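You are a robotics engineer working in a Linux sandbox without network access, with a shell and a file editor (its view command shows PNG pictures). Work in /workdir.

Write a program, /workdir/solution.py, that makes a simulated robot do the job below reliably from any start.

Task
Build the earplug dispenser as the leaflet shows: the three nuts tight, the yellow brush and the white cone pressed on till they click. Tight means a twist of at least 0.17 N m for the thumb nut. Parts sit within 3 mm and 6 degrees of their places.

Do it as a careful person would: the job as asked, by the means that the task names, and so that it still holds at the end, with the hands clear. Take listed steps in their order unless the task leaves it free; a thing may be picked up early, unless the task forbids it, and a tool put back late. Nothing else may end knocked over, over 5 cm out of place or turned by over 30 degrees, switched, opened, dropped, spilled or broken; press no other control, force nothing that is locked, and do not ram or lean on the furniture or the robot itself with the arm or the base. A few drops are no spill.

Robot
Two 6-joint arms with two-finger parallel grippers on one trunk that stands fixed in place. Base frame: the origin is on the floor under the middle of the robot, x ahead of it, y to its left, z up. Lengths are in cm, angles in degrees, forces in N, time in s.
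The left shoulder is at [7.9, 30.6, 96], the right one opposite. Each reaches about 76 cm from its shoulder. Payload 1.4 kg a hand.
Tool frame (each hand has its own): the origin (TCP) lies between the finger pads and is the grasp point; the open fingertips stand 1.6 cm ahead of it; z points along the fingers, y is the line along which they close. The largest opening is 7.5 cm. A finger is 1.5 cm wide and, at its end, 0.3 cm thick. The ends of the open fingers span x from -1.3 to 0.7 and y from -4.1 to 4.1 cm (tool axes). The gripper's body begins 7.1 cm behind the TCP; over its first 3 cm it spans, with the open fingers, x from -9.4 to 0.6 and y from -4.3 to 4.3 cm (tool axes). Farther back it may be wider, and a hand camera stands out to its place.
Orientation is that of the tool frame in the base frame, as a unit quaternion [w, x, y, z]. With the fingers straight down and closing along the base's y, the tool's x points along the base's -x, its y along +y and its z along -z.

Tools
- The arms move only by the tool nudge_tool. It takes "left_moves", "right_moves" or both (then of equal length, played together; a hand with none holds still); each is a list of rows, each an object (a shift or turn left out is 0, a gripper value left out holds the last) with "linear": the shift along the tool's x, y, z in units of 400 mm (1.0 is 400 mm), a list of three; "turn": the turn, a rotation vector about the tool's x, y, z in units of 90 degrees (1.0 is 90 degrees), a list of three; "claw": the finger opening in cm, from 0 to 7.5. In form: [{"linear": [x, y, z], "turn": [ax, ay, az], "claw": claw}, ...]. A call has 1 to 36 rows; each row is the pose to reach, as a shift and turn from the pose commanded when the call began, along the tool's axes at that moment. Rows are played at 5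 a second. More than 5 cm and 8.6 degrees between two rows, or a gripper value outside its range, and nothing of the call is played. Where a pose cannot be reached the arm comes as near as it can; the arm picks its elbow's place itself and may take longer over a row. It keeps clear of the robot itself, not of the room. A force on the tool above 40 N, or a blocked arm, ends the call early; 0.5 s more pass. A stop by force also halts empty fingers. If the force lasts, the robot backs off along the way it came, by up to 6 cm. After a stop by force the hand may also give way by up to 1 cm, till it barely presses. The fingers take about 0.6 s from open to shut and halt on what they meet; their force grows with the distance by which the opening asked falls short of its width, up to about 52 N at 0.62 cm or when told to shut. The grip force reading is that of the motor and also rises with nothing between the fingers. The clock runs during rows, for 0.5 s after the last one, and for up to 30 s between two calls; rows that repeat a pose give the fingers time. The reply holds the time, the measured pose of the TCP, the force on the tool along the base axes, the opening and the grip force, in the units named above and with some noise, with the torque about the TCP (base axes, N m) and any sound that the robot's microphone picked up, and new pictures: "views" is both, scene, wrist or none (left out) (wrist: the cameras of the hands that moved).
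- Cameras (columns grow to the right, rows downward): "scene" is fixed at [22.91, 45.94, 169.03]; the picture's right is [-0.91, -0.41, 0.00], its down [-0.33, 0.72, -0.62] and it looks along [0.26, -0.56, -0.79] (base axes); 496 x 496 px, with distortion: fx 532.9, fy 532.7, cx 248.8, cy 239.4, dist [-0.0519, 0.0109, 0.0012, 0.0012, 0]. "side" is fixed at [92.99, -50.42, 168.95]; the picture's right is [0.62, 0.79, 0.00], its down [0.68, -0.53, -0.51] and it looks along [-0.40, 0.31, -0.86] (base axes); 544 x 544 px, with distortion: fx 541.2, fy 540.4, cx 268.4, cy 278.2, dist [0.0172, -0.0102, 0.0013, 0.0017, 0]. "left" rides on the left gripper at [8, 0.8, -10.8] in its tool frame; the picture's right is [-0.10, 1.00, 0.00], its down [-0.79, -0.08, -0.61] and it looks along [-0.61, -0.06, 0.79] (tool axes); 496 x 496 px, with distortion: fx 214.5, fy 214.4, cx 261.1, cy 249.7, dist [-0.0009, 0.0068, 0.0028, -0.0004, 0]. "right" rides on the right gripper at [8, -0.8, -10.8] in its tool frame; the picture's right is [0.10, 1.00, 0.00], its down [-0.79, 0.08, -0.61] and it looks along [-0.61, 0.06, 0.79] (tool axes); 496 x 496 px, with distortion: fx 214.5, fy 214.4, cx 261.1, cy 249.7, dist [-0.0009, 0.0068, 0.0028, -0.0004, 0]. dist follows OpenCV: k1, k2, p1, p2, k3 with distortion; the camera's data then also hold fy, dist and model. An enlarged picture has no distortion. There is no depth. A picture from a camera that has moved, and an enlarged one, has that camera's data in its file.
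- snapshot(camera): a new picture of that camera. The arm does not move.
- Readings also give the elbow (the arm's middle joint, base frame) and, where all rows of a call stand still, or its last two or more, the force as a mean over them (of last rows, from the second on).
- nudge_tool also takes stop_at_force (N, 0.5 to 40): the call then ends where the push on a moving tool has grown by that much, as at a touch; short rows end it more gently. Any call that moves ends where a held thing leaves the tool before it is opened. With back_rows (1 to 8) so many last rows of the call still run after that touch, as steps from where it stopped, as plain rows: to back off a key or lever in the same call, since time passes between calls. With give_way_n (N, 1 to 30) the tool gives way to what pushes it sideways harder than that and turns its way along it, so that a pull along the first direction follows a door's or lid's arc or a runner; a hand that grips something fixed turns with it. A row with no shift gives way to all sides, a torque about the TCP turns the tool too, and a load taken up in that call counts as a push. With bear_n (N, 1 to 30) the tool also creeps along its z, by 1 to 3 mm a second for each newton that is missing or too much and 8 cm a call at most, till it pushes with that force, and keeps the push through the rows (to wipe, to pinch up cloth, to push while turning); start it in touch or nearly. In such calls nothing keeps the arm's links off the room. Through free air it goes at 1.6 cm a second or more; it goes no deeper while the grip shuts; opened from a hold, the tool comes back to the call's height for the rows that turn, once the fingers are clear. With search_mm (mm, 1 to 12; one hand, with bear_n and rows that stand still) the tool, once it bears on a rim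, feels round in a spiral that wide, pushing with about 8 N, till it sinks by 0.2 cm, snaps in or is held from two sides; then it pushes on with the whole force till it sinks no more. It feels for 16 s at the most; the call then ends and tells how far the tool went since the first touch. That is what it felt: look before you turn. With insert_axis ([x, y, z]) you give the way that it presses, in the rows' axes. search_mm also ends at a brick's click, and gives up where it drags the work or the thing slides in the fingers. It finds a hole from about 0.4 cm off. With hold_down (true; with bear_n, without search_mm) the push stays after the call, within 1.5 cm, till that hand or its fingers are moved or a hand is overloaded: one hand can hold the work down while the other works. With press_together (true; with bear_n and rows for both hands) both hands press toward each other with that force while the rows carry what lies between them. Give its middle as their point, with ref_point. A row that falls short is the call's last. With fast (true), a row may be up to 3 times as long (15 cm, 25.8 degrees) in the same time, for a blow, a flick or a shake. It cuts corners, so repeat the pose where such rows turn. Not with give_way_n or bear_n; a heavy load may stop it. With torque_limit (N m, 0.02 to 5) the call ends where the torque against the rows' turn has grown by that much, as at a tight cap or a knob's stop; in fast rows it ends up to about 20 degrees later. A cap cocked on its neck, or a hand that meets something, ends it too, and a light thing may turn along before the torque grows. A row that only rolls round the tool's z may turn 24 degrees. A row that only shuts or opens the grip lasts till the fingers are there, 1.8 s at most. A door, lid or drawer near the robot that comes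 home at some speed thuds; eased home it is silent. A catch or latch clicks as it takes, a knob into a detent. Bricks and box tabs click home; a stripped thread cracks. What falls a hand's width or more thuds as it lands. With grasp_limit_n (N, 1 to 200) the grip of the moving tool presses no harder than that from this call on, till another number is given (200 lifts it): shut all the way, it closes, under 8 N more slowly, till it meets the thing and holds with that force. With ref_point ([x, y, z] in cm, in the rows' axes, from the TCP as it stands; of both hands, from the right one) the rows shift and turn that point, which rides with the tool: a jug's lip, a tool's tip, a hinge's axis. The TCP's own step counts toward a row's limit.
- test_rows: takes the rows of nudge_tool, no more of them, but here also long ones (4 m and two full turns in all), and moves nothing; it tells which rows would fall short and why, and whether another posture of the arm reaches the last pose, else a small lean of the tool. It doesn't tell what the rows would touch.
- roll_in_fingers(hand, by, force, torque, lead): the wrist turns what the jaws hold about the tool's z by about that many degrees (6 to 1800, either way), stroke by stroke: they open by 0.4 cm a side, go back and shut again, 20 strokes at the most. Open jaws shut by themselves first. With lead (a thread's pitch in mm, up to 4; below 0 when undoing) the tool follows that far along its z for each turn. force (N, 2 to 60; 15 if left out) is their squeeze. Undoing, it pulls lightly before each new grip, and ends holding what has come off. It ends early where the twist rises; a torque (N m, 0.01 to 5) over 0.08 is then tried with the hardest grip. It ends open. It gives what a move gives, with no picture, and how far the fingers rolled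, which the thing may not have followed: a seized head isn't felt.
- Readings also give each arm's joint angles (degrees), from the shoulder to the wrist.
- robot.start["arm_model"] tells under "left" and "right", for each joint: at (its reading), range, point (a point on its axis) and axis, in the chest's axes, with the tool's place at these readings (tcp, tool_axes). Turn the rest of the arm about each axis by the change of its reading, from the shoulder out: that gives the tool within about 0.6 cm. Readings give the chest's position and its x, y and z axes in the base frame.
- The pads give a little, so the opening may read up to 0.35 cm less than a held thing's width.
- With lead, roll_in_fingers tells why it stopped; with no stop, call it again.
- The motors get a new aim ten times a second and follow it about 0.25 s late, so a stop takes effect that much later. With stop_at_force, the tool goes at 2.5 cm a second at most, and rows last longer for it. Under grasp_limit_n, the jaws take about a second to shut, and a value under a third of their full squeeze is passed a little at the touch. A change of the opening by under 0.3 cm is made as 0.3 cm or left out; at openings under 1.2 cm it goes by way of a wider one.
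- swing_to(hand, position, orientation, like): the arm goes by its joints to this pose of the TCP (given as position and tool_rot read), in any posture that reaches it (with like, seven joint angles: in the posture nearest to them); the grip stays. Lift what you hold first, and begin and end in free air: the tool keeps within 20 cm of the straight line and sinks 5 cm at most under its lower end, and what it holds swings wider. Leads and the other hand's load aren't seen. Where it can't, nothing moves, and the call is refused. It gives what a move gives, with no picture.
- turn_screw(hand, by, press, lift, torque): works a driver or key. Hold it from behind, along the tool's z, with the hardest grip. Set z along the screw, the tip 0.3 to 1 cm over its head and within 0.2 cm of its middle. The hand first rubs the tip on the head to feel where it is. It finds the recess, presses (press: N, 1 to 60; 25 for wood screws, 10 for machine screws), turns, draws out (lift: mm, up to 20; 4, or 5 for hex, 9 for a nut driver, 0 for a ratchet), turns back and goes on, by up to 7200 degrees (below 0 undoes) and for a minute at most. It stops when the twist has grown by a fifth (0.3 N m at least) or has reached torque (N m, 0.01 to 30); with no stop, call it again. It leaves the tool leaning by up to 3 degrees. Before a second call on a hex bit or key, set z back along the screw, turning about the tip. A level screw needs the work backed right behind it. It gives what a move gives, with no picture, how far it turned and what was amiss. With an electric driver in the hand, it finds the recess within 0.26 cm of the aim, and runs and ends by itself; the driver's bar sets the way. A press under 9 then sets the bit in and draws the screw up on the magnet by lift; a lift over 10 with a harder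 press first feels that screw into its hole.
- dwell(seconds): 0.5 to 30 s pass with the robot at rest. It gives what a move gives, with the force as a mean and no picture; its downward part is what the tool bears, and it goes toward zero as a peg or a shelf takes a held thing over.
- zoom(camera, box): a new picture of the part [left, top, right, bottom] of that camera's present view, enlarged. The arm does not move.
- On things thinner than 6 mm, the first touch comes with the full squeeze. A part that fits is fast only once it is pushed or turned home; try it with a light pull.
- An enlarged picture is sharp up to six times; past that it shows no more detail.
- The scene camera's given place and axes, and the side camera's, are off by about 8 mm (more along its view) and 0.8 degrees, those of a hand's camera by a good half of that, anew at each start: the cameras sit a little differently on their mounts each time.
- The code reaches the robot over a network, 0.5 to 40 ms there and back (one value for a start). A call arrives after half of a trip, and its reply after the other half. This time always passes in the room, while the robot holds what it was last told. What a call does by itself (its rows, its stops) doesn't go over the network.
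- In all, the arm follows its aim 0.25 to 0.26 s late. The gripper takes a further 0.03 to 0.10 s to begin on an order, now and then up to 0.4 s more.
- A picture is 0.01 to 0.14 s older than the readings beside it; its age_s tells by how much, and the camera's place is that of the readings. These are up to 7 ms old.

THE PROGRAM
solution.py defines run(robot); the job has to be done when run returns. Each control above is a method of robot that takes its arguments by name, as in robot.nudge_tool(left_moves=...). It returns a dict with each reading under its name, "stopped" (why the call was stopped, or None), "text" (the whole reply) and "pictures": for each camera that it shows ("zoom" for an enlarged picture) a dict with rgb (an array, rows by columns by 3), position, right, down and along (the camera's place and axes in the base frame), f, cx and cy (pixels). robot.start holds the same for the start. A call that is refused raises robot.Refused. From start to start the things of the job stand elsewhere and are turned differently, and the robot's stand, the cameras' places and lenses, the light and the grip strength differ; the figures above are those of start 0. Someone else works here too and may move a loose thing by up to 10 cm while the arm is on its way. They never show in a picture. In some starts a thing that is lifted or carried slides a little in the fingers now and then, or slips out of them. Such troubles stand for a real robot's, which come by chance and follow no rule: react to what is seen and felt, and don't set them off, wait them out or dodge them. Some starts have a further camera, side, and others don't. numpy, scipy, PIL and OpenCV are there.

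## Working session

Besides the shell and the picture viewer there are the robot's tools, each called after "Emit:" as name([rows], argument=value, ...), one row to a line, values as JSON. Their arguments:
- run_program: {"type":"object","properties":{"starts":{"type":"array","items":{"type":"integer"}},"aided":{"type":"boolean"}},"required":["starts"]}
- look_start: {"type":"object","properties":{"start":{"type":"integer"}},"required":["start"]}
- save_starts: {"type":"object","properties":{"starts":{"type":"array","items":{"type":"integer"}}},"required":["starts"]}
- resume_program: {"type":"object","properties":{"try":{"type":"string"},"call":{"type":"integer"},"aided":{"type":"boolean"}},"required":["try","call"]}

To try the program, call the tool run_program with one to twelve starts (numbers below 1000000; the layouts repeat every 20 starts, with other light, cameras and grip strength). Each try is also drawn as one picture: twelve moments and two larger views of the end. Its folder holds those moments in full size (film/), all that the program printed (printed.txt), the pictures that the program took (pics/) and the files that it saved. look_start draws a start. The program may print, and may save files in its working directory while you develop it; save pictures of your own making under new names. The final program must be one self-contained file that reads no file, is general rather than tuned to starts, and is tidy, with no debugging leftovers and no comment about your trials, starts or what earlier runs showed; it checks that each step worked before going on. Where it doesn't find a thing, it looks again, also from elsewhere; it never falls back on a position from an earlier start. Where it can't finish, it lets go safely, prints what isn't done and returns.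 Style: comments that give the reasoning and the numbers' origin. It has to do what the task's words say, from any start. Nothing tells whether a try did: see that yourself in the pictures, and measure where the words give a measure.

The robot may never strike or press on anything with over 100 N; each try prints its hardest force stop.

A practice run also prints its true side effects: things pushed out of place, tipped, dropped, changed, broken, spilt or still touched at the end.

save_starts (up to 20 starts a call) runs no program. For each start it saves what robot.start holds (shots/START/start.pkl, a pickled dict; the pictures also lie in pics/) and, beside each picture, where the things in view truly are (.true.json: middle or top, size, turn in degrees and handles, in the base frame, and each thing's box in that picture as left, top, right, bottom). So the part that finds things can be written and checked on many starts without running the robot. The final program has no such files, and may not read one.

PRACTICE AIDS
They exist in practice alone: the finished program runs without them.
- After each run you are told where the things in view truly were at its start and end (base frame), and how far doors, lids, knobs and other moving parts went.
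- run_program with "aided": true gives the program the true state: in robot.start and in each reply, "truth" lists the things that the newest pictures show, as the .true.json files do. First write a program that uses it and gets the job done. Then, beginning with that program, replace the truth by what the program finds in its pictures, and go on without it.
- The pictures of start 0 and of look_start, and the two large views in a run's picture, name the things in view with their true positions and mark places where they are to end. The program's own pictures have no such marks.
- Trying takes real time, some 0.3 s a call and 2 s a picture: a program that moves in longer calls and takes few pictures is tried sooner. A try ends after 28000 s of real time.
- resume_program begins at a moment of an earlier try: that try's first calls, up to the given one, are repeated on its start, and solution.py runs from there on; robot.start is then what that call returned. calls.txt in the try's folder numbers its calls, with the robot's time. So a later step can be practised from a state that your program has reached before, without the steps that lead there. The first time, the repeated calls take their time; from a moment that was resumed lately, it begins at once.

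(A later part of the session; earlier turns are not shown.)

```bash
cd /workdir && cat src/d_arm.py
```

```text
# ---------------------------------------------------------------- the arms
# Lengths are those of robot.start["arm_model"]. Poses are reckoned from the shoulder: the
# first joint's axis at the height of the second.

SHOULDERS = {"left": np.array([6.0, 30.0, 96.0]), "right": np.array([6.0, -30.0, 96.0])}
LINKS = [((0, 0, 0), 2), ((2, 0, 0), 1), ((0, 0, 26.4), 1), ((24.5, 0, 6), 1), ((7.4, 0, 0), 2), ((0, 0, 0), 0)]
FLANGE = pose((16.63, 0, -4.4), [[0, 0, 1], [0, 1, 0], [-1, 0, 0]])
UPPER_ARM, FOREARM = 26.4, np.hypot(24.5, 6)
STRETCH = 51.3  # shoulder to wrist with the elbow still bent by 13 degrees
LOW, HIGH = np.array([-140, -80, -70, -84, -85, -115]), np.array([140, 110, 80, 84, 85, 115])
STIFFNESS = np.radians([80, 80, 80, 10, 10, 10])  # N m for each degree that a joint trails its aim
LANDING = np.array([0.1, 0.25, 0.45, 0.3, 0.13, 0.12])  # degrees by which a joint that moves misses its goal


def chain(q):
    """The tool's pose, and a point on each joint's axis and that axis."""
    T, points, axes = np.eye(4), [], []
    for (offset, axis), a in zip(LINKS, q):
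        T = T @ pose(offset, rot(np.eye(3)[axis] * a))
        points.append(T[:3, 3])
        axes.append(T[:3, axis])
    return T @ FLANGE, np.array(points), np.array(axes)


def forward(q):
    return chain(q)[0]


def inverse(T):
    """Joint angles for one tool pose or many, and by how many cm each lies out of reach."""
    R = T[..., :3, :3]
    x, y, z = np.moveaxis(T[..., :3, 3] - 16.63 * R[..., 2] - 4.4 * R[..., 0], -1, 0)
    q1 = np.arctan2(y, x)
    c, s = np.cos(q1)[..., None], np.sin(q1)[..., None]
    ahead, across = c * R[..., 0, :] + s * R[..., 1, :], c * R[..., 1, :] - s * R[..., 0, :]
    pitch = np.arctan2(-R[..., 2, 2], ahead[..., 2])
    q5, q6 = np.arcsin(across[..., 2].clip(-1, 1)), np.arctan2(across[..., 0], across[..., 1])
    u, v = np.hypot(x, y) - 2 - 7.4 * np.cos(pitch), z + 7.4 * np.sin(pitch)
    span = np.hypot(u, v).clip(5, STRETCH)
    upper = np.arctan2(v, u) + np.arccos((UPPER_ARM ** 2 + span ** 2 - FOREARM ** 2) / (2 * UPPER_ARM * span))
    fore = np.arctan2(v, u) - np.arccos((FOREARM ** 2 + span ** 2 - UPPER_ARM ** 2) / (2 * FOREARM * span))
    q2 = np.pi / 2 - upper
    q3 = np.arctan2(6, 24.5) - fore - q2
    return np.degrees(np.stack([q1, q2, q3, pitch - q2 - q3, q5, q6], -1)), np.hypot(u, v) - STRETCH


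def weight_torques(q):
    """N m at each joint from the arm's own weight, with rough masses (kg) for its links."""
    _, p, axes = chain(q)
    masses = [(1, 1.5, (p[1] + p[2]) / 2), (2, 1.0, (p[2] + p[3]) / 2), (3, 0.85, p[4]), (5, 0.7, p[4] + 8 * axes[5])]
    return sum((np.arange(6) <= link) * (np.cross(at - p, -0.0981 * mass * UP) * axes).sum(1)
               for link, mass, at in masses)


def friction(q):
    """Degrees by which each joint trails its aim as it slides. Measured; it grows with the load."""
    return (0.6, 0.65, 1.1, 1.0, 1.08, 0.84) + np.abs(weight_torques(q)) * (0, 0.125, 0, 0.3, 0.4, 0)


def droop(q):
    """Degrees by which each joint hangs under its aim besides."""
    return weight_torques(q) * (0, 0.028, 0.035, 0.2, 0.5, 0)


def attitude(azimuth, tilt, roll=0.0):
    """The tool's axes with the fingers tilted from straight down toward an azimuth."""
    return rot(UP * azimuth) @ rot((0, 180 - tilt, 0)) @ rot(UP * roll)


def camera_seat(side):
    """A hand camera's nominal pose in the tool frame."""
    y = 0.8 if side == "left" else -0.8
    along = unit((-0.6093, -0.075 * y, 0.7907))
    right = unit(np.cross(along, UP))
    return pose((8, y, -10.8), np.c_[right, np.cross(along, right), along])


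# One finger, as fitted to the hand cameras' pictures: its cross-sections from the tip to the root.
FINGER = [[(0.5, 0, 1.6), (-0.61, 0, 1.6), (0.44, 0.305, 1.6), (0.487, 0, 0.175), (-1.92, 0, 0.175)],
          [(0.477, 0.068, -0.865), (-2.875, 0.068, -0.865), (0.436, 0.687, -0.865)],
          [(0.436, 0.347, -5.29), (-6.935, 0.347, -5.29), (0.436, 2.5, -5.29)]]
PALM = Shape(box((-9.4, 0.8), (-7, 7), (-10, -5.3), 5), box((-9, 0), (-4.5, 4.5), (-24, -10), 5))
PAD = np.array([-0.1, 0, 0.9])  # the middle of the pads' flat ends


def fingers(opening):
    return Shape(*[Hull((np.array(a + b) + (0, opening / 2, 0)) * (1, side, 1), step=0.15)
                   for side in (-1, 1) for a, b in zip(FINGER, FINGER[1:])])


# What the readings don't tell about an arm, learnt from its camera by a Kalman filter: the
# shoulder's pose, each joint's zero, the camera's seat, each joint's sag for a N m, half its
# play, and a remainder that only holds near the present posture.
STAND, ZERO, SEAT, SAG, PLAY, LOCAL = [slice(k, k + 6) for k in range(0, 36, 6)]
LOCAL_SPREAD = np.array([0.08, 0.06, 0.08, 0.12, 0.12, 0.12])
FIRST_GUESS = np.r_[np.zeros(18), 0, 0.07, 0.07, 0, 0, 0, 0.25, 0, 0, 0, 0.1, 0.1, np.zeros(6)]
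FIRST_SPREAD = np.r_[2.5, 2.5, 1, 0.5, 0.5, 2, 1, 1, 1, 2.5, 2.5, 2.5, [0.4] * 3, [0.3] * 3,
                     0, 0.05, 0.05, 0.3, 0.3, 0, 0.12, 0, 0, 0.05, 0.1, 0.1, LOCAL_SPREAD]


class Trouble(Exception):
    """A step did not go as it should."""


class Gone(Trouble):
    """A part is not where it was thought to be."""


class Arm:
    """One arm. Its motors are at q, by the readings; its links are at self.angles."""

    def __init__(self, robot, side, floor):
        self.robot, self.side = robot, side
        self.guess = floor @ pose(SHOULDERS[side])
        self.state, self.spread = FIRST_GUESS.copy(), np.diag(FIRST_SPREAD ** 2)
        self.q = self.aim = self.motor_angles(robot.start)
        self.flank = np.zeros(6)  # -1 to 1: on which side of its play each joint lies
        self.drag, self.bias = np.zeros((2, 6))  # what the last landings add to friction and droop
        self.camera_seat = camera_seat(side)
        self.lens = robot.start["pictures"][side]
        self.held = None  # the part in the fingers
        self.clicked = False  # whether a clip was heard to go home
        self.grip = self.taken = None  # its pose in the tool frame: now, and when it was taken
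        self.read(robot.start)
        self.synchronise()

    def motor_angles(self, reply):
        """The joint readings are rounded to 0.1 degree; the tool's and the elbow's places refine them."""
        q = np.array(reply[self.side + "_joint angles"])[[0, 1, 3, 4, 5, 6]] - (0, 0, 90, 0, 90, 0)
        q *= (1, 1, 1, 1, -1, 1) if self.side == "right" else (-1, 1, 1, 1, 1, -1)
        T, points, axes = chain(q)
        rows, misses = [np.eye(6) / 0.035], [np.zeros(6)]
        for name, point, joints, noise in (("_position", T[:3, 3], 6, 0.012), ("_elbow", points[2], 2, 0.02)):
            rows.append(np.radians(np.cross(axes, point - points)).T * (np.arange(6) < joints) / noise)
            misses.append((reply[self.side + name] - SHOULDERS[self.side] - point) / noise)
        return q + np.linalg.lstsq(np.vstack(rows), np.concatenate(misses), rcond=None)[0]

    def read(self, reply, way=()):
        q = self.motor_angles(reply)
        for step in np.diff([self.q, *way, q], axis=0):
            self.flank = np.clip(self.flank + step / np.maximum(self.state[PLAY], 0.08), -1, 1)
        self.bias = self.bias * np.exp(-norm(q - self.q) / 60)
        keep = np.ones(36)
        keep[LOCAL] = np.exp(-norm(q - self.q) / 40 - 0.15 * np.minimum(np.abs(q - self.q), 1))
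        self.state, self.spread = self.state * keep, self.spread * np.outer(keep, keep)
        self.spread[LOCAL, LOCAL] += np.diag(LOCAL_SPREAD ** 2 * (1 - keep[LOCAL] ** 2))
        self.q, self.reply, self.opening = q, reply, reply[self.side + "_gripper_width"]
        if self.held:
            self.held.T = self.hand @ self.grip

    def synchronise(self):
        """Make the commanded pose a known one again: swing_to sets it exactly."""
        T = forward(self.q)
        x, y, z, w = Rotation.from_matrix(T[:3, :3]).as_quat()
        self.aim = self.q
        self.read(self.robot.swing_to(hand=self.side, position=(T[:3, 3] + SHOULDERS[self.side]).tolist(),
                                      orientation=[w, x, y, z], like=self.reply[self.side + "_joint angles"]))

    def error(self, q):
        """Link angles less motor angles, in the middle of the play."""
        return self.state[ZERO] + self.state[LOCAL] + self.state[SAG] * weight_torques(q)

    @property
    def shoulder(self):
        return moved(self.guess, *self.state[STAND].reshape(2, 3))

    @property
    def seat(self):
        return moved(self.camera_seat, *self.state[SEAT].reshape(2, 3))

    @property
    def angles(self):
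        return self.q + self.error(self.q) - self.state[PLAY] * self.flank

    @property
    def hand(self):
        return self.shoulder @ forward(self.angles)

    def solve(self, hand):
        return inverse(inv(self.shoulder) @ hand)

    def rates(self, angles, point=None):
        """The hand's shift (at a point; the TCP if none) and turn for a degree of each joint."""
        T, points, axes = chain(angles)
        shoulder = self.shoulder
        point = apply(shoulder, T[:3, 3]) if point is None else point
        axes = axes @ shoulder[:3, :3].T
        return np.r_[np.radians(np.cross(axes, point - apply(shoulder, points))).T, axes.T]

    def camera_rates(self):
        """How the camera's pose depends on the filter's state."""
        hand = self.hand
        eye = apply(hand, self.seat[:3, 3])
        joints, stand = self.rates(self.angles, eye), np.eye(6)
        stand[:3, 3:] = np.radians(np.cross(np.eye(3), eye - self.shoulder[:3, 3])).T
        return np.hstack([stand, joints, np.kron(np.eye(2), hand[:3, :3]), joints * weight_torques(self.q),
                          -joints * self.flank, joints])

    def learn(self, rates, free):
        """Take over what a fit found about a pose whose prior came from this filter."""
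        gain = self.spread @ rates.T @ free.stiffness
        self.state = self.state + gain @ difference(free.T, free.start)
        self.spread = self.spread - gain @ (inv(free.stiffness) - free.spread) @ gain.T

    def camera(self):
        hand = self.hand
        return Camera(hand @ self.seat, [Body("fingers", fingers(self.opening), hand), Body("palm", PALM, hand)])

    def picture(self, camera, left, top, size):
        box = [float(left), float(top), float(left + size), float(top + size)]
        return View(self.robot.zoom(camera=self.side, box=box)["pictures"]["zoom"], camera)

    def close_up(self, camera, points):
        """The most enlarged picture that shows all these points."""
        local, full = apply(inv(camera.T), points), len(self.lens["rgb"])
        pixels = (self.lens["cx"], self.lens["cy"]) + self.lens["f"] * local[:, :2] / local[:, 2:].clip(1)
        low, high = pixels.min(0).clip(0, full), pixels.max(0).clip(0, full)
        size = np.clip((high - low).max() + 24, full / 6, full)
        return self.picture(camera, *((low + high - size) / 2).clip(0, full - size), size)

    def send(self, aims, claws=None, way=(), **options):
        """Play joint aims as rows, one each, with more between them where a row would be too long."""
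        rows, last = [], self.aim
        for aim, claw in zip(aims, np.broadcast_to(claws, len(aims))):
            step = difference(forward(aim), forward(last))
            count = int(max(norm(step[:3]) / 4.8, norm(step[3:]) / 8.3)) + 1
            rows += [(last + (aim - last) * (k + 1) / count, claw) for k in range(count)]
            last = aim
        for some in np.array_split(np.arange(len(rows)), (len(rows) + 35) // 36):
            back, moves = inv(forward(self.aim)), []
            for k in some:
                self.aim, claw = rows[k]
                T = back @ forward(self.aim)
                moves.append({"linear": (T[:3, 3] / 40).tolist(), "turn": (rotvec(T[:3, :3]) / 90).tolist()})
                if claw is not None:
                    moves[-1]["claw"] = float(claw)
            reply = self.robot.nudge_tool(**{self.side + "_moves": moves}, **options)
            self.clicked |= "snap" in reply["text"] or "click" in reply["text"]
            if reply["stopped"] or "out of reach" in reply["text"]:
                note("STOP", extra(reply))
                self.read(reply)
                self.synchronise()
                break
        else:
            self.read(reply, way)
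        if self.held and not self.clasps(self.held.kind):
            raise Gone(f"the {self.held.name} slipped out of the fingers")
        return reply

    def clasps(self, kind):
        """Whether the opening suits a part of this kind; the pads give by up to 0.35 cm."""
        return max(kind.width - 0.7, kind.width / 3) < self.opening < kind.width + 0.4

    def effort(self, angles, force, torque=(0, 0, 0)):
        """By how many degrees the aims must lead for the pads to exert this force (N) and torque (N m)."""
        rates = self.rates(angles, apply(self.shoulder @ forward(angles), PAD))
        return (np.degrees(force @ rates[:3]) / 100 + torque @ rates[3:]) / STIFFNESS

    def rest(self, q):
        """The aim at which motors at q bear just the weight of the arm and of what it holds."""
        return q - droop(q) - self.bias + self.effort(q, UP * (self.held.kind.weight if self.held else 0))

    def lead(self, path):
        """For links that are to pass these angles: the motors' angles, and aims that lead them by their friction."""
        way, aims, last, flank, motor, idle = [], [], self.angles, self.flank, self.q, np.inf
        for angles in path:
            sense = np.sign(angles - last) * (np.abs(angles - last) > 0.01)
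            flank, idle = np.where(sense, sense, flank), np.where(sense, 0, idle + 1)
            motor = np.where(sense, angles - self.error(angles - self.state[ZERO]) + self.state[PLAY] * flank, motor)
            way.append(motor)
            aims.append(self.rest(motor) + (friction(motor) + self.drag) * flank * (idle < 3))  # it is two rows late
            last = np.where(sense, angles, last)
        return way, aims

    def follow(self, path, claw=None, clear=False):
        """Take the links through these angles, one set a row, and leave the motors at rest.

        If the hand is known to end in clear air, what the joints miss their goals by is learnt from."""
        way, aims = self.lead(path)
        rest = self.rest(way[-1])
        reply = self.send(aims + [aims[-1]] * 2 + [rest], claw, way[:-4])
        if reply["stopped"]:
            raise Trouble(reply["stopped"])
        if clear:
            miss, sense = (self.q - way[-1]).clip(-1, 1), np.sign((aims[-1] - rest).round(1))
            self.drag = (self.drag - 0.15 * sense * miss).clip(-0.4, 0.6)
            self.bias = self.bias + np.where(sense, 0.2, 0.4 * (np.abs(miss) > 0.15)) * miss
        return reply

    def line(self, hand, speed=1.5, claw=None):
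        """Move the hand straight to this pose."""
        step = difference(hand, self.hand)
        shares = np.linspace(0, 1, int(norm(step[:3])) + 2)
        path = self.solve(np.array([moved(self.hand, s * step[:3], s * step[3:]) for s in shares]))[0]
        return self.follow(paced(path.clip(LOW, HIGH), speed), claw)

    def settle(self, goal, point, weights, tries=10):
        """Trim the hand toward a goal till the weighted miss, at a point of the tool frame, is under 1.

        A joint that is left alone stays put, so each trim moves only those that help more than they scatter."""
        for left in range(tries, -1, -1):
            at = apply(self.hand, point)
            miss = weights @ np.r_[apply(goal, point) - at, difference(goal, self.hand)[3:]]
            if norm(miss) < 1 + 0.08 * (tries - left) or not left:
                note("settle", tries - left, norm(miss))
                return norm(miss)
            rates, trims = weights @ self.rates(self.angles, at), []
            for joints in list(product((0, 1), repeat=6))[1:]:
                J = rates * joints
                step = np.linalg.solve(J.T @ J + 0.02 * np.eye(6), J.T @ miss)
                trims.append((norm(miss - J @ step) ** 2 + 0.4 * norm(J * LANDING) ** 2, step))
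            self.follow([self.angles + min(trims, key=lambda trim: trim[0])[1]], clear=True)

    def claw(self, opening, rows=3, **options):
        return self.send([self.aim] * rows, opening, **options)


def paced(path, speed=3.5, gentle=0.3):
    """Sets of joint angles along a path, a row apart: up to speed cm a row, gently at both ends."""
    path = np.array(path)
    steps = [difference(forward(b), forward(a)) for a, b in zip(path, path[1:])]
    marks = np.cumsum([0] + [max(norm(s[:3]), norm(s[3:]) / 2, 1e-6) for s in steps])
    half, step = [0.0], gentle
    while half[-1] < marks[-1] / 2:
        half.append(half[-1] + step)
        step = min(step * 1.8, speed)
    half = np.array(half) * marks[-1] / 2 / half[-1]
    stops = np.r_[half[1:], marks[-1] - half[-2::-1]]
    return np.stack([np.interp(stops, marks, column) for column in path.T], 1)
```

```bash
cd /workdir && cat src/c_vision.py src/e_find.py
```

```text
# ---------------------------------------------------------------- pictures and edge fitting

def camera_pose(picture):
    u, _, v = np.linalg.svd(np.c_[picture["right"], picture["down"], picture["along"]])
    return pose(picture["position"], u @ v)


class Camera:
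    """Where a camera stood, and what of the robot was in its way. All pictures from there share it."""

    def __init__(self, T, blockers=()):
        self.T, self.blockers = T, list(blockers)


class View:
    """An enlarged picture, which has no distortion."""

    def __init__(self, picture, camera):
        self.camera = camera
        self.f, self.centre = picture["f"], np.array([picture["cx"], picture["cy"]]) - 0.5
        self.rgb = np.ascontiguousarray(picture["rgb"])
        self.size = np.array(self.rgb.shape[1::-1])
        # The root evens out the contrast of edges between dark and between bright things.
        self.tone = cv2.GaussianBlur(16 * np.sqrt(self.rgb.astype(np.float32) + 12), (0, 0), 0.8)
        self.grain = np.median(norm(self.tone[::4, 2:] - self.tone[::4, :-2], axis=2)) / 2
        self.responses = {}

    def project(self, points):
        local = apply(inv(self.camera.T), points)
        depth = np.maximum(local[..., 2], 1e-3)
        return self.centre + self.f * local[..., :2] / depth[..., None], depth

    def inside(self, pixels, border=3):
        return ((pixels >= border) & (pixels < self.size - 1 - border)).all(-1)

    def ray(self, pixel):
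        return self.camera.T[:3, :3] @ unit(np.r_[(pixel - self.centre) / self.f, 1])

    @cached_property
    def sharp_edges(self):
        """For eight directions, from 0 to 255: how clearly an edge runs across it at each second pixel.

        Shadows and gleams have strong but soft edges, so a slope only counts as far as it tops those beside it."""
        maps, (y, x) = [], np.mgrid[-4:5, -4:5]
        for c, s, _ in map(heading, np.arange(8) * 22.5):
            across, along = c * x + s * y, c * y - s * x
            kernel = across * np.exp(-across ** 2 / 0.9 - along ** 2 / 9)
            slope = cv2.filter2D(self.tone, -1, kernel / (kernel * across).sum())
            slope = np.sqrt(cv2.transform(slope * slope, np.ones((1, 3))))
            kernel = np.exp(-2 * (np.abs(across) - 3) ** 2 - 2 * along ** 2)
            ridge = slope - cv2.filter2D(slope, -1, kernel / kernel.sum())
            maps.append(pooled((255 * (ridge - 0.2 - 0.6 * self.grain).clip(0) / (slope + 2)).astype(np.uint8), 2))
        maps = np.array(maps)
        return maps * (maps > 0.6 * maps.max(0))

    def response(self, shrink):
        """The sharp edges, smaller by an even factor and a little blurred."""
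        if shrink not in self.responses:
            self.responses[shrink] = np.array([cv2.GaussianBlur(pooled(layer, shrink // 2), (3, 3), 0.6) for layer in self.sharp_edges])
        return self.responses[shrink]


def pooled(image, size):
    """The greatest value in each square of that size."""
    return cv2.dilate(image, np.ones((size, size)), anchor=(0, 0))[::size, ::size]


def stitched(tiles):
    """One view made of overlapping tiles from one camera."""
    f = tiles[0].f
    centre = np.max([tile.centre * f / tile.f for tile in tiles], 0) - 3
    size = tuple(np.max([centre + (tile.size - tile.centre) * f / tile.f for tile in tiles], 0).astype(int) - 3)
    total = 0
    for tile in tiles:
        ramp = np.minimum(np.arange(tile.size[0]), np.arange(tile.size[0])[::-1]).clip(0.1, 60)
        weighted = (np.dstack([tile.rgb, np.ones(tile.size)]) * np.outer(ramp, ramp)[..., None]).astype(np.float32)
        total = total + cv2.warpAffine(weighted, np.c_[np.eye(2) * f / tile.f, centre - tile.centre * f / tile.f], size)
    rgb = np.round(total[..., :3] / (total[..., 3:] + 1e-9)).astype(np.uint8)
    return View({"rgb": rgb, "f": f, "cx": centre[0] + 0.5, "cy": centre[1] + 0.5}, tiles[0].camera)


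def sample(image, pixels):
    pixels = pixels.astype(np.float32)
    return cv2.remap(image, pixels[..., 0], pixels[..., 1], cv2.INTER_LINEAR, borderMode=cv2.BORDER_REPLICATE)


def seen_edges(eye, body, others=()):
    """Points and tangents, in the body's own frame, of those edges that show from the eye."""
    local_eye = apply(inv(body.T), eye)
    rows = body.shape.edges(local_eye)
    lifted = rows[:, 0] + 0.02 * unit(rows[:, 2] + rows[:, 3])
    if not body.shape.clear:
        keep = ~body.shape.hides(lifted, local_eye)
        rows, lifted = rows[keep], lifted[keep]
    lifted = apply(body.T, lifted)
    lifted += 0.12 * unit(eye - lifted)
    for other in others:
        if other is not body and not other.shape.clear and len(rows):
            keep = ~other.hides(lifted, eye)
            rows, lifted = rows[keep], lifted[keep]
    return rows[:, :2]


def drawn(view, T, edges):
    """The edges of a body at T in a view: points, pixels, normals in the picture, depths."""
    points = apply(T, edges[:, 0])
    pixels, depth = view.project(points)
    run = unit(view.project(points + 0.01 * edges[:, 1] @ T[:3, :3].T)[0] - pixels)
    keep = view.inside(pixels) & (depth > 1)
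    return points[keep], pixels[keep], np.c_[-run[keep, 1], run[keep, 0]], depth[keep]


def edge_offsets(view, pixels, normals, reach):
    """How far along each normal the likeliest sharp edge lies, and how clear it is (0: there is none)."""
    steps = np.arange(-reach - 4, reach + 5)
    line = pixels[:, None] + steps[:, None] * normals[:, None]
    side = 1.5 * np.c_[normals[:, 1], -normals[:, 0]][:, None]
    left, middle, right = [sample(view.tone, line + k * side) for k in (-1, 0, 1)]
    profile = (left + middle + right) / 3
    slope = norm(profile[:, 2:] - profile[:, :-2], axis=2) / 2
    along, steps = norm(right - left, axis=2)[:, 4:-4] / 3, steps[4:-4]
    a, b, c = slope[:, 2:-4], slope[:, 3:-3], slope[:, 4:-2]
    ridge = b - np.maximum(0.4 + 1.2 * view.grain, np.minimum(slope[:, :-6], slope[:, 6:]))
    clear = np.where((b >= a) & (b > c) & (b > 1.5 * along), ridge.clip(0) / (b + 3), 0)
    offset = steps + 0.5 * (a - c) / np.minimum(a - 2 * b + c, -1e-6)
    best = (clear * np.exp(-(steps / reach) ** 2)).argmax(1)
    rows = np.arange(len(best))
    return np.where(clear[rows, best] > 0, offset[rows, best], 0), clear[rows, best]


def direction_bins(normals):
    return np.round(np.arctan2(normals[:, 1], normals[:, 0]) * 8 / np.pi).astype(int) % 8


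def pixel_rates(view, points, pixels, normals, depth):
    """How many pixels an edge moves along its normal for each cm that its point moves."""
    inward = -(normals * (pixels - view.centre)).sum(1)
    return (np.c_[normals * view.f, inward] / depth[:, None]) @ view.camera.T[:3, :3].T


def doubt(shift, turn):
    """The covariance of a pose that may be off by so many cm and degrees."""
    return np.diag(np.r_[np.broadcast_to(shift, 3), np.broadcast_to(turn, 3)] ** 2.0)


def unspun(spread, part):
    """A covariance without the turn about a round part's own axis, which no picture shows."""
    if part.kind.spins:
        return spread
    axis = np.r_[0, 0, 0, part.T[:3, 2]]
    return inv(inv(spread) + 100 * np.outer(axis, axis))


class Free:
    """Bodies or cameras that a fit may move as one, with the covariance of their pose."""

    def __init__(self, members, spread, about=None):
        self.members = members
        self.start = self.T = members[0].T if about is None else about
        self.prior, self.spread, self.stiffness = spread, spread, inv(spread)

    def move(self, step):
        new = moved(self.T, step[:3], step[3:])
        for member in self.members:
            member.T = new @ inv(self.T) @ member.T
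        self.T = new

    @property
    def surprise(self):
        """How many standard deviations it has moved."""
        step = difference(self.T, self.start)
        return np.sqrt(step @ self.stiffness @ step)

    def rates(self, view, body, points, pixels_per_cm):
        """How far edges of a body move in a view for each cm and degree that this free moves."""
        sign = (body in self.members) - (view.camera in self.members)
        return sign * np.c_[pixels_per_cm, np.radians(np.cross(points - self.T[:3, 3], pixels_per_cm))]


def outlines(pairs, others):
    """For each camera and body among pairs of a view and a body: the edges that show."""
    return {(camera, body): seen_edges(camera.T[:3, 3], body, others + camera.blockers)
            for camera, body in {(view.camera, body) for view, body in pairs}}


def balance(bins):
    """Weights that keep the few edge points that run one way from being outvoted by the many that run another."""
    return 1 / np.sqrt(np.bincount(bins)[bins] + 10)


def search(pairs, free, others, seed, count=1500):
    """Move the free to the best of many poses drawn from its covariance, ever closer round the good ones."""
    rng, edges, tracks = np.random.default_rng(seed), outlines(pairs, others), []
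    for view, body in pairs:
        rows = edges[view.camera, body]
        points, pixels, normals, depth = drawn(view, body.T, rows[::len(rows) // 150 + 1])
        flow = [free.rates(view, body, points, pixel_rates(view, points, pixels, 0 * pixels + way, depth))
                for way in np.eye(2)]
        tracks.append((view, pixels, np.stack(flow, 1), direction_bins(normals)))
    flows = np.concatenate([flow for _, _, flow, _ in tracks]).reshape(-1, 6)
    metric = 2 * flows.T @ flows / max(len(flows), 1)
    best = np.zeros((1, 6))
    first = 16 if np.trace(metric @ free.prior) > 30 ** 2 else 8
    for shrink, reach in ((first, np.inf), (8, first), (4, 6), (4, 4), (2, 2.5), (2, 1.5)):
        # Each round moves the edges by about its reach in pixels, however far that takes the pose.
        spread = inv(free.stiffness / 1.3 + metric / reach ** 2)
        steps = best[np.arange(count) % len(best)]
        steps[len(best):] += rng.normal(size=(count - len(best), 6)) @ np.linalg.cholesky(spread).T
        scores = np.zeros(count)
        for view, pixels, flow, bins in tracks:
            maps = np.pad(view.response(shrink), ((0, 0), (1, 1), (1, 1)))
            u, v = ((pixels[..., None] + flow @ steps.T + 0.5) / shrink + 1).astype(int).transpose(1, 0, 2)
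            scores += balance(bins) @ maps[bins[:, None], v.clip(0, maps.shape[1] - 1), u.clip(0, maps.shape[2] - 1)]
        best = steps[np.argsort(-scores * (1 - 0.003 * (steps @ free.stiffness * steps).sum(1)))[:20]]
    free.move(best[0])


def fit(pairs, free, others, reaches=(8, 5, 3, 2, 2)):
    """Move the free till the bodies' edges lie on the views' edges (robust Gauss-Newton).

    Gives the share of the edge points that found an edge."""
    for turn, reach in enumerate(reaches):
        if turn in (0, len(reaches) - 2):
            edges = outlines(pairs, others)
        rows = [np.zeros((0, 10))]
        for view, body in pairs:
            points, pixels, normals, depth = drawn(view, body.T, edges[view.camera, body])
            if len(points):
                # An edge is known to about 0.4 px, a shape to about 0.1 mm.
                rows.append(np.c_[free.rates(view, body, points, pixel_rates(view, points, pixels, normals, depth)),
                                  np.transpose(edge_offsets(view, pixels, normals, reach)),
                                  np.hypot(0.4, 0.01 * view.f / depth), balance(direction_bins(normals))])
        J, (offset, clear, noise, votes) = np.concatenate(rows)[:, :6], np.concatenate(rows)[:, 6:].T
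        pull, step = free.stiffness @ difference(free.start, free.T), np.zeros(6)
        for width in (1.0, 0.5, 0.35, 0.35):
            # Neighbouring points err alike, so only one in four counts.
            w = clear / noise ** 2 / 4 / (1 + ((offset - J @ step) / max(width * reach, 1.0)) ** 2) ** 2
            free.spread = inv(J.T @ (J * w[:, None]) + free.stiffness)
            step = free.spread @ (J.T @ (w * offset) + pull)
        free.move(step)
    return votes @ (np.minimum(clear / 0.4, 1) * np.exp(-((offset - J @ step) / (3 * noise)) ** 2)) / (votes.sum() + 3)


def locate(pairs, free, others, enough=1.0, tries=5):
    """Fit the free from where it is and from the results of searches, till that share of the edge points has found an edge.

    Leaves it at the best pose and gives its share."""
    results = []
    for seed in range(tries, -1, -1):
        free.move(difference(free.start, free.T))
        if seed:
            search(pairs, free, others, seed)
        share = fit(pairs, free, others)
        results.append((share - 0.002 * free.surprise ** 2, share, free.T, free.spread))
        if share >= enough:
            break
    _, share, T, free.spread = max(results, key=lambda result: result[0])
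    free.move(difference(T, free.T))
    return share


# ---------------------------------------------------------------- finding the board

def find_board(views, bodies, height):
    """The world frame, as the robot's base frame has it, from the colours of the board and its big parts."""
    xs, ys = np.arange(*BOARD_X, 0.5) + 0.25, np.arange(*BOARD_Y, 0.5) + 0.25
    cells = np.stack(np.meshgrid(xs, ys, 0.3), -1)[:, :, 0]
    plan = np.zeros(cells.shape, np.float32) + COLOURS["board"]
    for body in bodies:
        if body.name in COLOURS:
            plan[body.distance(cells.reshape(-1, 3)).reshape(cells.shape[:2]) < 0.15] = COLOURS[body.name]

    def features(rgb):
        r, g, b = np.log(cv2.GaussianBlur(rgb.astype(np.float32), (0, 0), 2) + 10).transpose(2, 0, 1)
        return np.dstack([g / 2, r - g, g - b])

    plane = np.stack(np.meshgrid(np.arange(5, 100, 0.5), np.arange(-85, 85, 0.5), height), -1)[:, :, 0]
    found = []
    for yaw in range(-15, 16, 3):
        turned = pose(R=rot(UP * yaw))
        scores = sum(maximum_filter(cv2.matchTemplate(features(sample(v.rgb, v.project(apply(turned, plane))[0])),
                                                      features(plan), cv2.TM_CCOEFF_NORMED), 3).clip(0) ** 2 for v in views)
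        row, column = np.unravel_index(scores.argmax(), scores.shape)
        found.append((scores.max(), turned @ pose(plane[row, column] - (xs[0], ys[0], 0))))
    return max(found, key=lambda pair: pair[0])


# ---------------------------------------------------------------- finding loose parts
# Very many poses are scored at once against all views: by edges where the part would have
# them, and by its colour. The best are shaken, scored again and at last fitted.

_heights = np.linspace(-1, 1, 160)
SIGHTS = np.array([heading(137.508 * k) * np.sqrt(1 - z * z) + UP * z for k, z in enumerate(_heights)], np.float32)
LIKELY, CERTAIN = 0.28, 0.42  # scores; shadows and stray edges seldom reach the first
SEARCHED_X, SEARCHED_Y = (-24.5, 16), (-56, 56)


@lru_cache(None)
def templates(kind):
    """About the part's middle: points and tangents of its edges as seen along each of SIGHTS; points inside it.

    Half of the points run the way most edges do and half across, so that a pair of lines can't pass for a part."""
    rng, count, edges = np.random.default_rng(0), 24 if kind.size < 3 else 48, []
    for sight in SIGHTS:
        rows = seen_edges(kind.middle + 40 * sight, Part(kind, np.eye(4)))
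        runs = unit(np.cross(rows[:, 1], sight))
        along = np.abs(runs @ np.linalg.eigh(runs.T @ runs)[1][:, -1]) > 0.75
        edges.append(np.concatenate([half[np.linspace(0, len(half) - 1, count).astype(int)]
                                     for half in (rows[along], rows[~along])]))
    edges = np.array(edges)
    inner = rng.uniform(kind.shape.points.min(0), kind.shape.points.max(0), (2000, 3))
    inner = spaced(inner[kind.shape.distance(inner) < -0.1], 12)
    return [a.astype(np.float32) for a in (edges[:, :, 0] - kind.middle, edges[:, :, 1], inner - kind.middle)]


def tints(rgb):
    """Brightness, redness and yellowness, as logarithms."""
    r, g, b = np.moveaxis(np.log(rgb + np.float32(6)), -1, 0)
    return np.stack([g, r - g, g - b], -1)


def lookup(image, pixels, *layer):
    return image[(*layer, pixels[..., 1].astype(int).clip(0, image.shape[-2] - 1),
                  pixels[..., 0].astype(int).clip(0, image.shape[-1] - 1))]


def wood_tint(view):
    """The board's tint in a wide view. Colours are reckoned against it, which takes out the light and the camera."""
    pixels = view.project(np.array(list(product((-18.5, -16, -13.5, -11.5, 9.5), range(-36, 37, 2), [0]))))[0]
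    u, v = pixels[view.inside(pixels)].astype(int).T
    return np.median(tints(view.rgb[v, u] if len(u) else np.array([COLOURS["board"]])), 0).astype(np.float32)


def likeness(tint, kind):
    """From 0 to 1: how well each tint suits a kind."""
    beyond = np.maximum(kind.colour[:, 0] - tint, tint - kind.colour[:, 1]).clip(0) / np.float32([0.25, 0.08, 0.15])
    return np.exp(-(beyond ** 2).sum(-1))


class Scan:
    """A view made ready for the search: its tints, what the hand leaves open, and the edges that nothing known accounts for."""

    def __init__(self, view, distance, wood, known):
        self.view, self.scale = view, view.f / distance  # pixels for a cm
        self.tint = tints(cv2.resize(view.rgb, None, fx=0.5, fy=0.5, interpolation=cv2.INTER_AREA)) - wood
        self.open = np.zeros(view.size[::-1] // 8, np.uint8)
        self.open[2:-2, 2:-2] = 1
        for body in view.camera.blockers:
            for solid in body.shape.solids:
                pixels, depth = view.project(apply(body.T, solid.table[:, 0]))
                if (depth > 1).any():
                    cv2.fillConvexPoly(self.open, cv2.convexHull((pixels[depth > 1] / 8).astype(np.int32)), 0)
        # Parts stand on the pegs, whose edges then lie too near their own.
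        _, pixels, normals, depth = map(np.concatenate, zip(*[
            drawn(view, body.T, seen_edges(view.camera.T[:3, 3], body, known))
            for body in known if body.shape is not PEGS]))
        run = normals[:, ::-1] * (1, -1) * (0.3 * view.f / depth)[:, None]
        strokes = ((np.stack([pixels - run, pixels + run], 1) + 0.5) / 2).astype(np.int32)
        for k, layer in enumerate(view.sharp_edges):
            cv2.polylines(layer, strokes[(direction_bins(normals) - k + 1) % 8 < 3], False, 0, 2)


class Hunt:
    """The search for one kind of part in some scans."""

    def __init__(self, kind, scans, known):
        self.kind, self.scans, self.known = kind, scans, known
        self.colour = {scan: likeness(scan.tint, kind) for scan in scans}

    def resting(self, places, rotations):
        """The places, raised or lowered till the part touches the ground."""
        corners = (self.kind.corners - self.kind.middle) @ rotations.transpose(0, 2, 1)
        return np.c_[places[:, :2], (ground(corners + places[:, None]) - corners[..., 2]).max(1)]

    def evidence(self, places, rotations, slack):
        """From 0 to 1: how well edges, which may be off by slack cm, and how well colour bear each pose out."""
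        points, tangents, inner = templates(self.kind)
        sums = np.zeros((4, len(places)))
        for scan in self.scans:
            view, back = scan.view, inv(scan.view.camera.T)
            seen = np.flatnonzero(lookup(scan.open, view.project(places)[0] / 8))
            if not len(seen):
                continue
            f, centre = np.float32(view.f), (view.centre + 0.5).astype(np.float32)
            shrink = 2 * int(np.clip(round(slack * scan.scale / 1.7), 1, 8))
            p = apply(back, places[seen]).astype(np.float32)[:, None]
            R = (back[:3, :3] @ rotations[seen]).astype(np.float32)
            sight = ((p @ R)[:, 0] @ SIGHTS.T).argmin(1)
            R = np.ascontiguousarray(R.transpose(0, 2, 1))
            X, t, Y = points[sight] @ R + p, tangents[sight] @ R, inner @ R + p
            X = X[..., :2] / X[..., 2:]
            run = t[..., :2] - X * t[..., 2:]
            bins = (np.arctan2(run[..., 0], -run[..., 1]) * np.float32(8 / np.pi) + np.float32(8.5)).astype(int) & 7
            weight = np.minimum(f / 15 / norm(p[:, 0], axis=1), 1.5) ** 2
            found = lookup(view.response(shrink), (centre + f * X) / shrink, bins)
            sums[:2, seen] += weight * found.reshape(len(seen), 2, -1).mean(2).T / 255
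            sums[2, seen] += weight * lookup(self.colour[scan], (centre + f * Y[..., :2] / Y[..., 2:]) / 2).mean(1)
            sums[3, seen] += weight
        along, across = sums[:2] / (sums[3] + 0.25)
        return 2 * along * across / (along + across + 1e-9), np.minimum(0.3 + 1.2 * sums[2] / (sums[3] + 1e-9), 1)

    def guesses(self, cells, step):
        """Batches of poses in which the part could lie, wherever the scans show edges and its colour."""
        kind, blurred = self.kind, {}
        for scan in self.scans:
            blurred[scan] = (cv2.blur(scan.view.response(4).max(0), (int(kind.size * scan.scale / 1.7) | 1,) * 2) > 6,
                             cv2.blur(self.colour[scan], (int(kind.radius * scan.scale / 1.7) | 1,) * 2))
        leans = [t for t in (12, 30, 70) if t < 20 or kind.size < 2]
        for tilt in (*kind.rests, *leans):
            count = max(1, int(2 * np.pi * kind.size * np.sin(np.radians(tilt)) / (1.6 * step)))
            yaws = np.arange(0, 180 if kind.flips and tilt == 90 else 360, 360 / count)
            rotations = np.array([rot(tilt * heading(yaw)) @ rot(UP * spin)
                                  for yaw in yaws for spin in range(0, kind.spins or 1, 8 if kind.keyed else 20)])
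            spots = cells
            if tilt in leans:  # it can only lean on the board's edge
                spots = cells[within(cells, BOARD_X, BOARD_Y, kind.size) & ~within(cells, BOARD_X, BOARD_Y)]
            spots = spots + UP * (ground(spots) - ((kind.corners - kind.middle) @ rotations[0, 2]).min())[:, None]
            sums = np.zeros((3, len(spots)))
            for scan, (busy, colour) in blurred.items():
                pixels = scan.view.project(spots)[0]
                sums += lookup(scan.open, pixels / 8) * np.array(
                    [lookup(busy, pixels / 4), lookup(colour, pixels / 2), np.ones(len(spots))])
            spots = spots[(sums[0] > 0.45 * sums[2]) & (sums[1] > 0.25 * sums[2])]
            for body in self.known:
                if body.shape is not PEGS:
                    spots = spots[body.distance(spots) > 0.25]
            for some in np.array_split(spots, len(spots) * len(rotations) // 3000 + 1):
                batch = np.tile(rotations, (len(some), 1, 1))
                yield tilt, self.resting(np.repeat(some, len(rotations), 0), batch), batch

    def shaken(self, rows, step, leaning):
        """Places, rotations and scores of the best poses near some guesses."""
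        kind, rng = self.kind, np.random.default_rng(0)
        places, rotations = rows[:, 1:4], rows[:, 4:].reshape(-1, 3, 3)
        for shake in step * np.array([0.8, 0.6, 0.45, 0.3, 0.2, 0.15]):
            noise = (rng.normal(size=(len(rows), 150, 6)) * shake * (np.arange(150) > 0)[:, None]).reshape(-1, 6)
            noise[:, 3:5] *= 1 if leaning else 0.1
            rotations = Rotation.from_rotvec(noise[:, 3:] / kind.size).as_matrix() @ np.repeat(rotations, 150, 0)
            places = np.repeat(places, 150, 0) + 0.7 * noise[:, :3]
            floor = self.resting(places, rotations)[:, 2]
            places[:, 2] = places[:, 2].clip(floor - 0.2, floor + (1 if kind is RING else 0.25))
            scores = np.multiply(*self.evidence(places, rotations, max(0.7 * shake, 0.08)))
            if leaning:
                corners = (kind.corners - kind.middle) @ rotations.transpose(0, 2, 1) + places[:, None]
                scores *= within(corners, BOARD_X, BOARD_Y, 0.3).any(1)
            keep = scores.reshape(-1, 150).argmax(1) + 150 * np.arange(len(rows))
            places, rotations = places[keep], rotations[keep]
        return zip(places, rotations, scores[keep])

    def best(self, cells, count):
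        """The likeliest parts over these cells of the table, with their scores."""
        kind, tops = self.kind, {}
        step = 0.2 + 0.07 * kind.size
        for tilt, places, rotations in self.guesses(cells, step):
            rows = np.c_[np.multiply(*self.evidence(places, rotations, 0.7 * step)), places, rotations.reshape(-1, 9)]
            rows, tops[tilt] = np.vstack([rows, *tops.get(tilt, [])]), []
            while len(rows) and len(tops[tilt]) < 2 * count:
                tops[tilt].append(rows[rows[:, 0].argmax()].copy())
                # A second guess close by is kept, as the first may have gone for the part's shadow.
                gaps = norm(rows[:, None, 1:4] - np.array(tops[tilt])[:, 1:4], axis=2)
                rows = rows[(gaps.min(1) > 1.2 * step) & ((gaps < 1.5 * kind.size).sum(1) < 2)]
        found = [guess for tilt, rows in tops.items() if rows
                 for guess in self.shaken(np.array(rows), step, tilt not in kind.rests)]
        found.sort(key=lambda guess: -guess[2])
        return [self.rate(Part(kind, pose(p - R @ kind.middle, R))) for p, R, score in found[:5 * count] if score > 0.08]

    def rate(self, part):
        """Fit a part to the views. Gives its score and the part."""
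        pairs = [(scan.view, part) for scan in self.scans if lookup(scan.open, scan.view.project(part.middle)[0] / 8)]
        near = [body for body in self.known if body.distance(part.middle[None])[0] < 3]
        spread = unspun(doubt((0.15, 0.15, 0.08), 4 / part.kind.size), part)
        share = fit(pairs, Free([part], spread, pose(part.middle)), near, (3, 2, 2))
        edges, colour = self.evidence(part.middle[None], part.T[None, :3, :3], 0.08)
        part.info = (share, edges[0], colour[0], len(pairs))
        return np.sqrt(share * edges[0]) * colour[0], part


def overlap(a, b):
    return (norm(a.middle - b.middle) < max(1.3, 1.5 * min(a.kind.radius, b.kind.radius))
            or any(y.distance(apply(x.T, templates(x.kind)[2] + x.kind.middle)).min() < -0.1 for x, y in ((a, b), (b, a))))


def distinct(offers):
    """Scores and parts, best first, without those that overlap a better one."""
    kept = []
    for score, part in sorted(offers, key=lambda offer: -offer[0]):
        if not any(overlap(part, other) for _, other in kept):
            kept.append((score, part))
    return kept


def find_parts(kinds, scans, known, near=np.zeros(3), radius=np.inf):
    """Scores and parts of these kinds, best first. What is certain is known in the hunt for the next kind."""
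    offers = []
    for kind in kinds:
        step = 0.2 + 0.07 * kind.size
        cells = np.stack(np.meshgrid(np.arange(*SEARCHED_X, step), np.arange(*SEARCHED_Y, step), 0), -1).reshape(-1, 3)
        hunt = Hunt(kind, scans, known + [part for score, part in offers if score > CERTAIN])
        offers = distinct(offers + hunt.best(cells[norm(cells[:, :2] - near[:2], axis=1) < radius], len(kind.places) + 3))
    return offers
```

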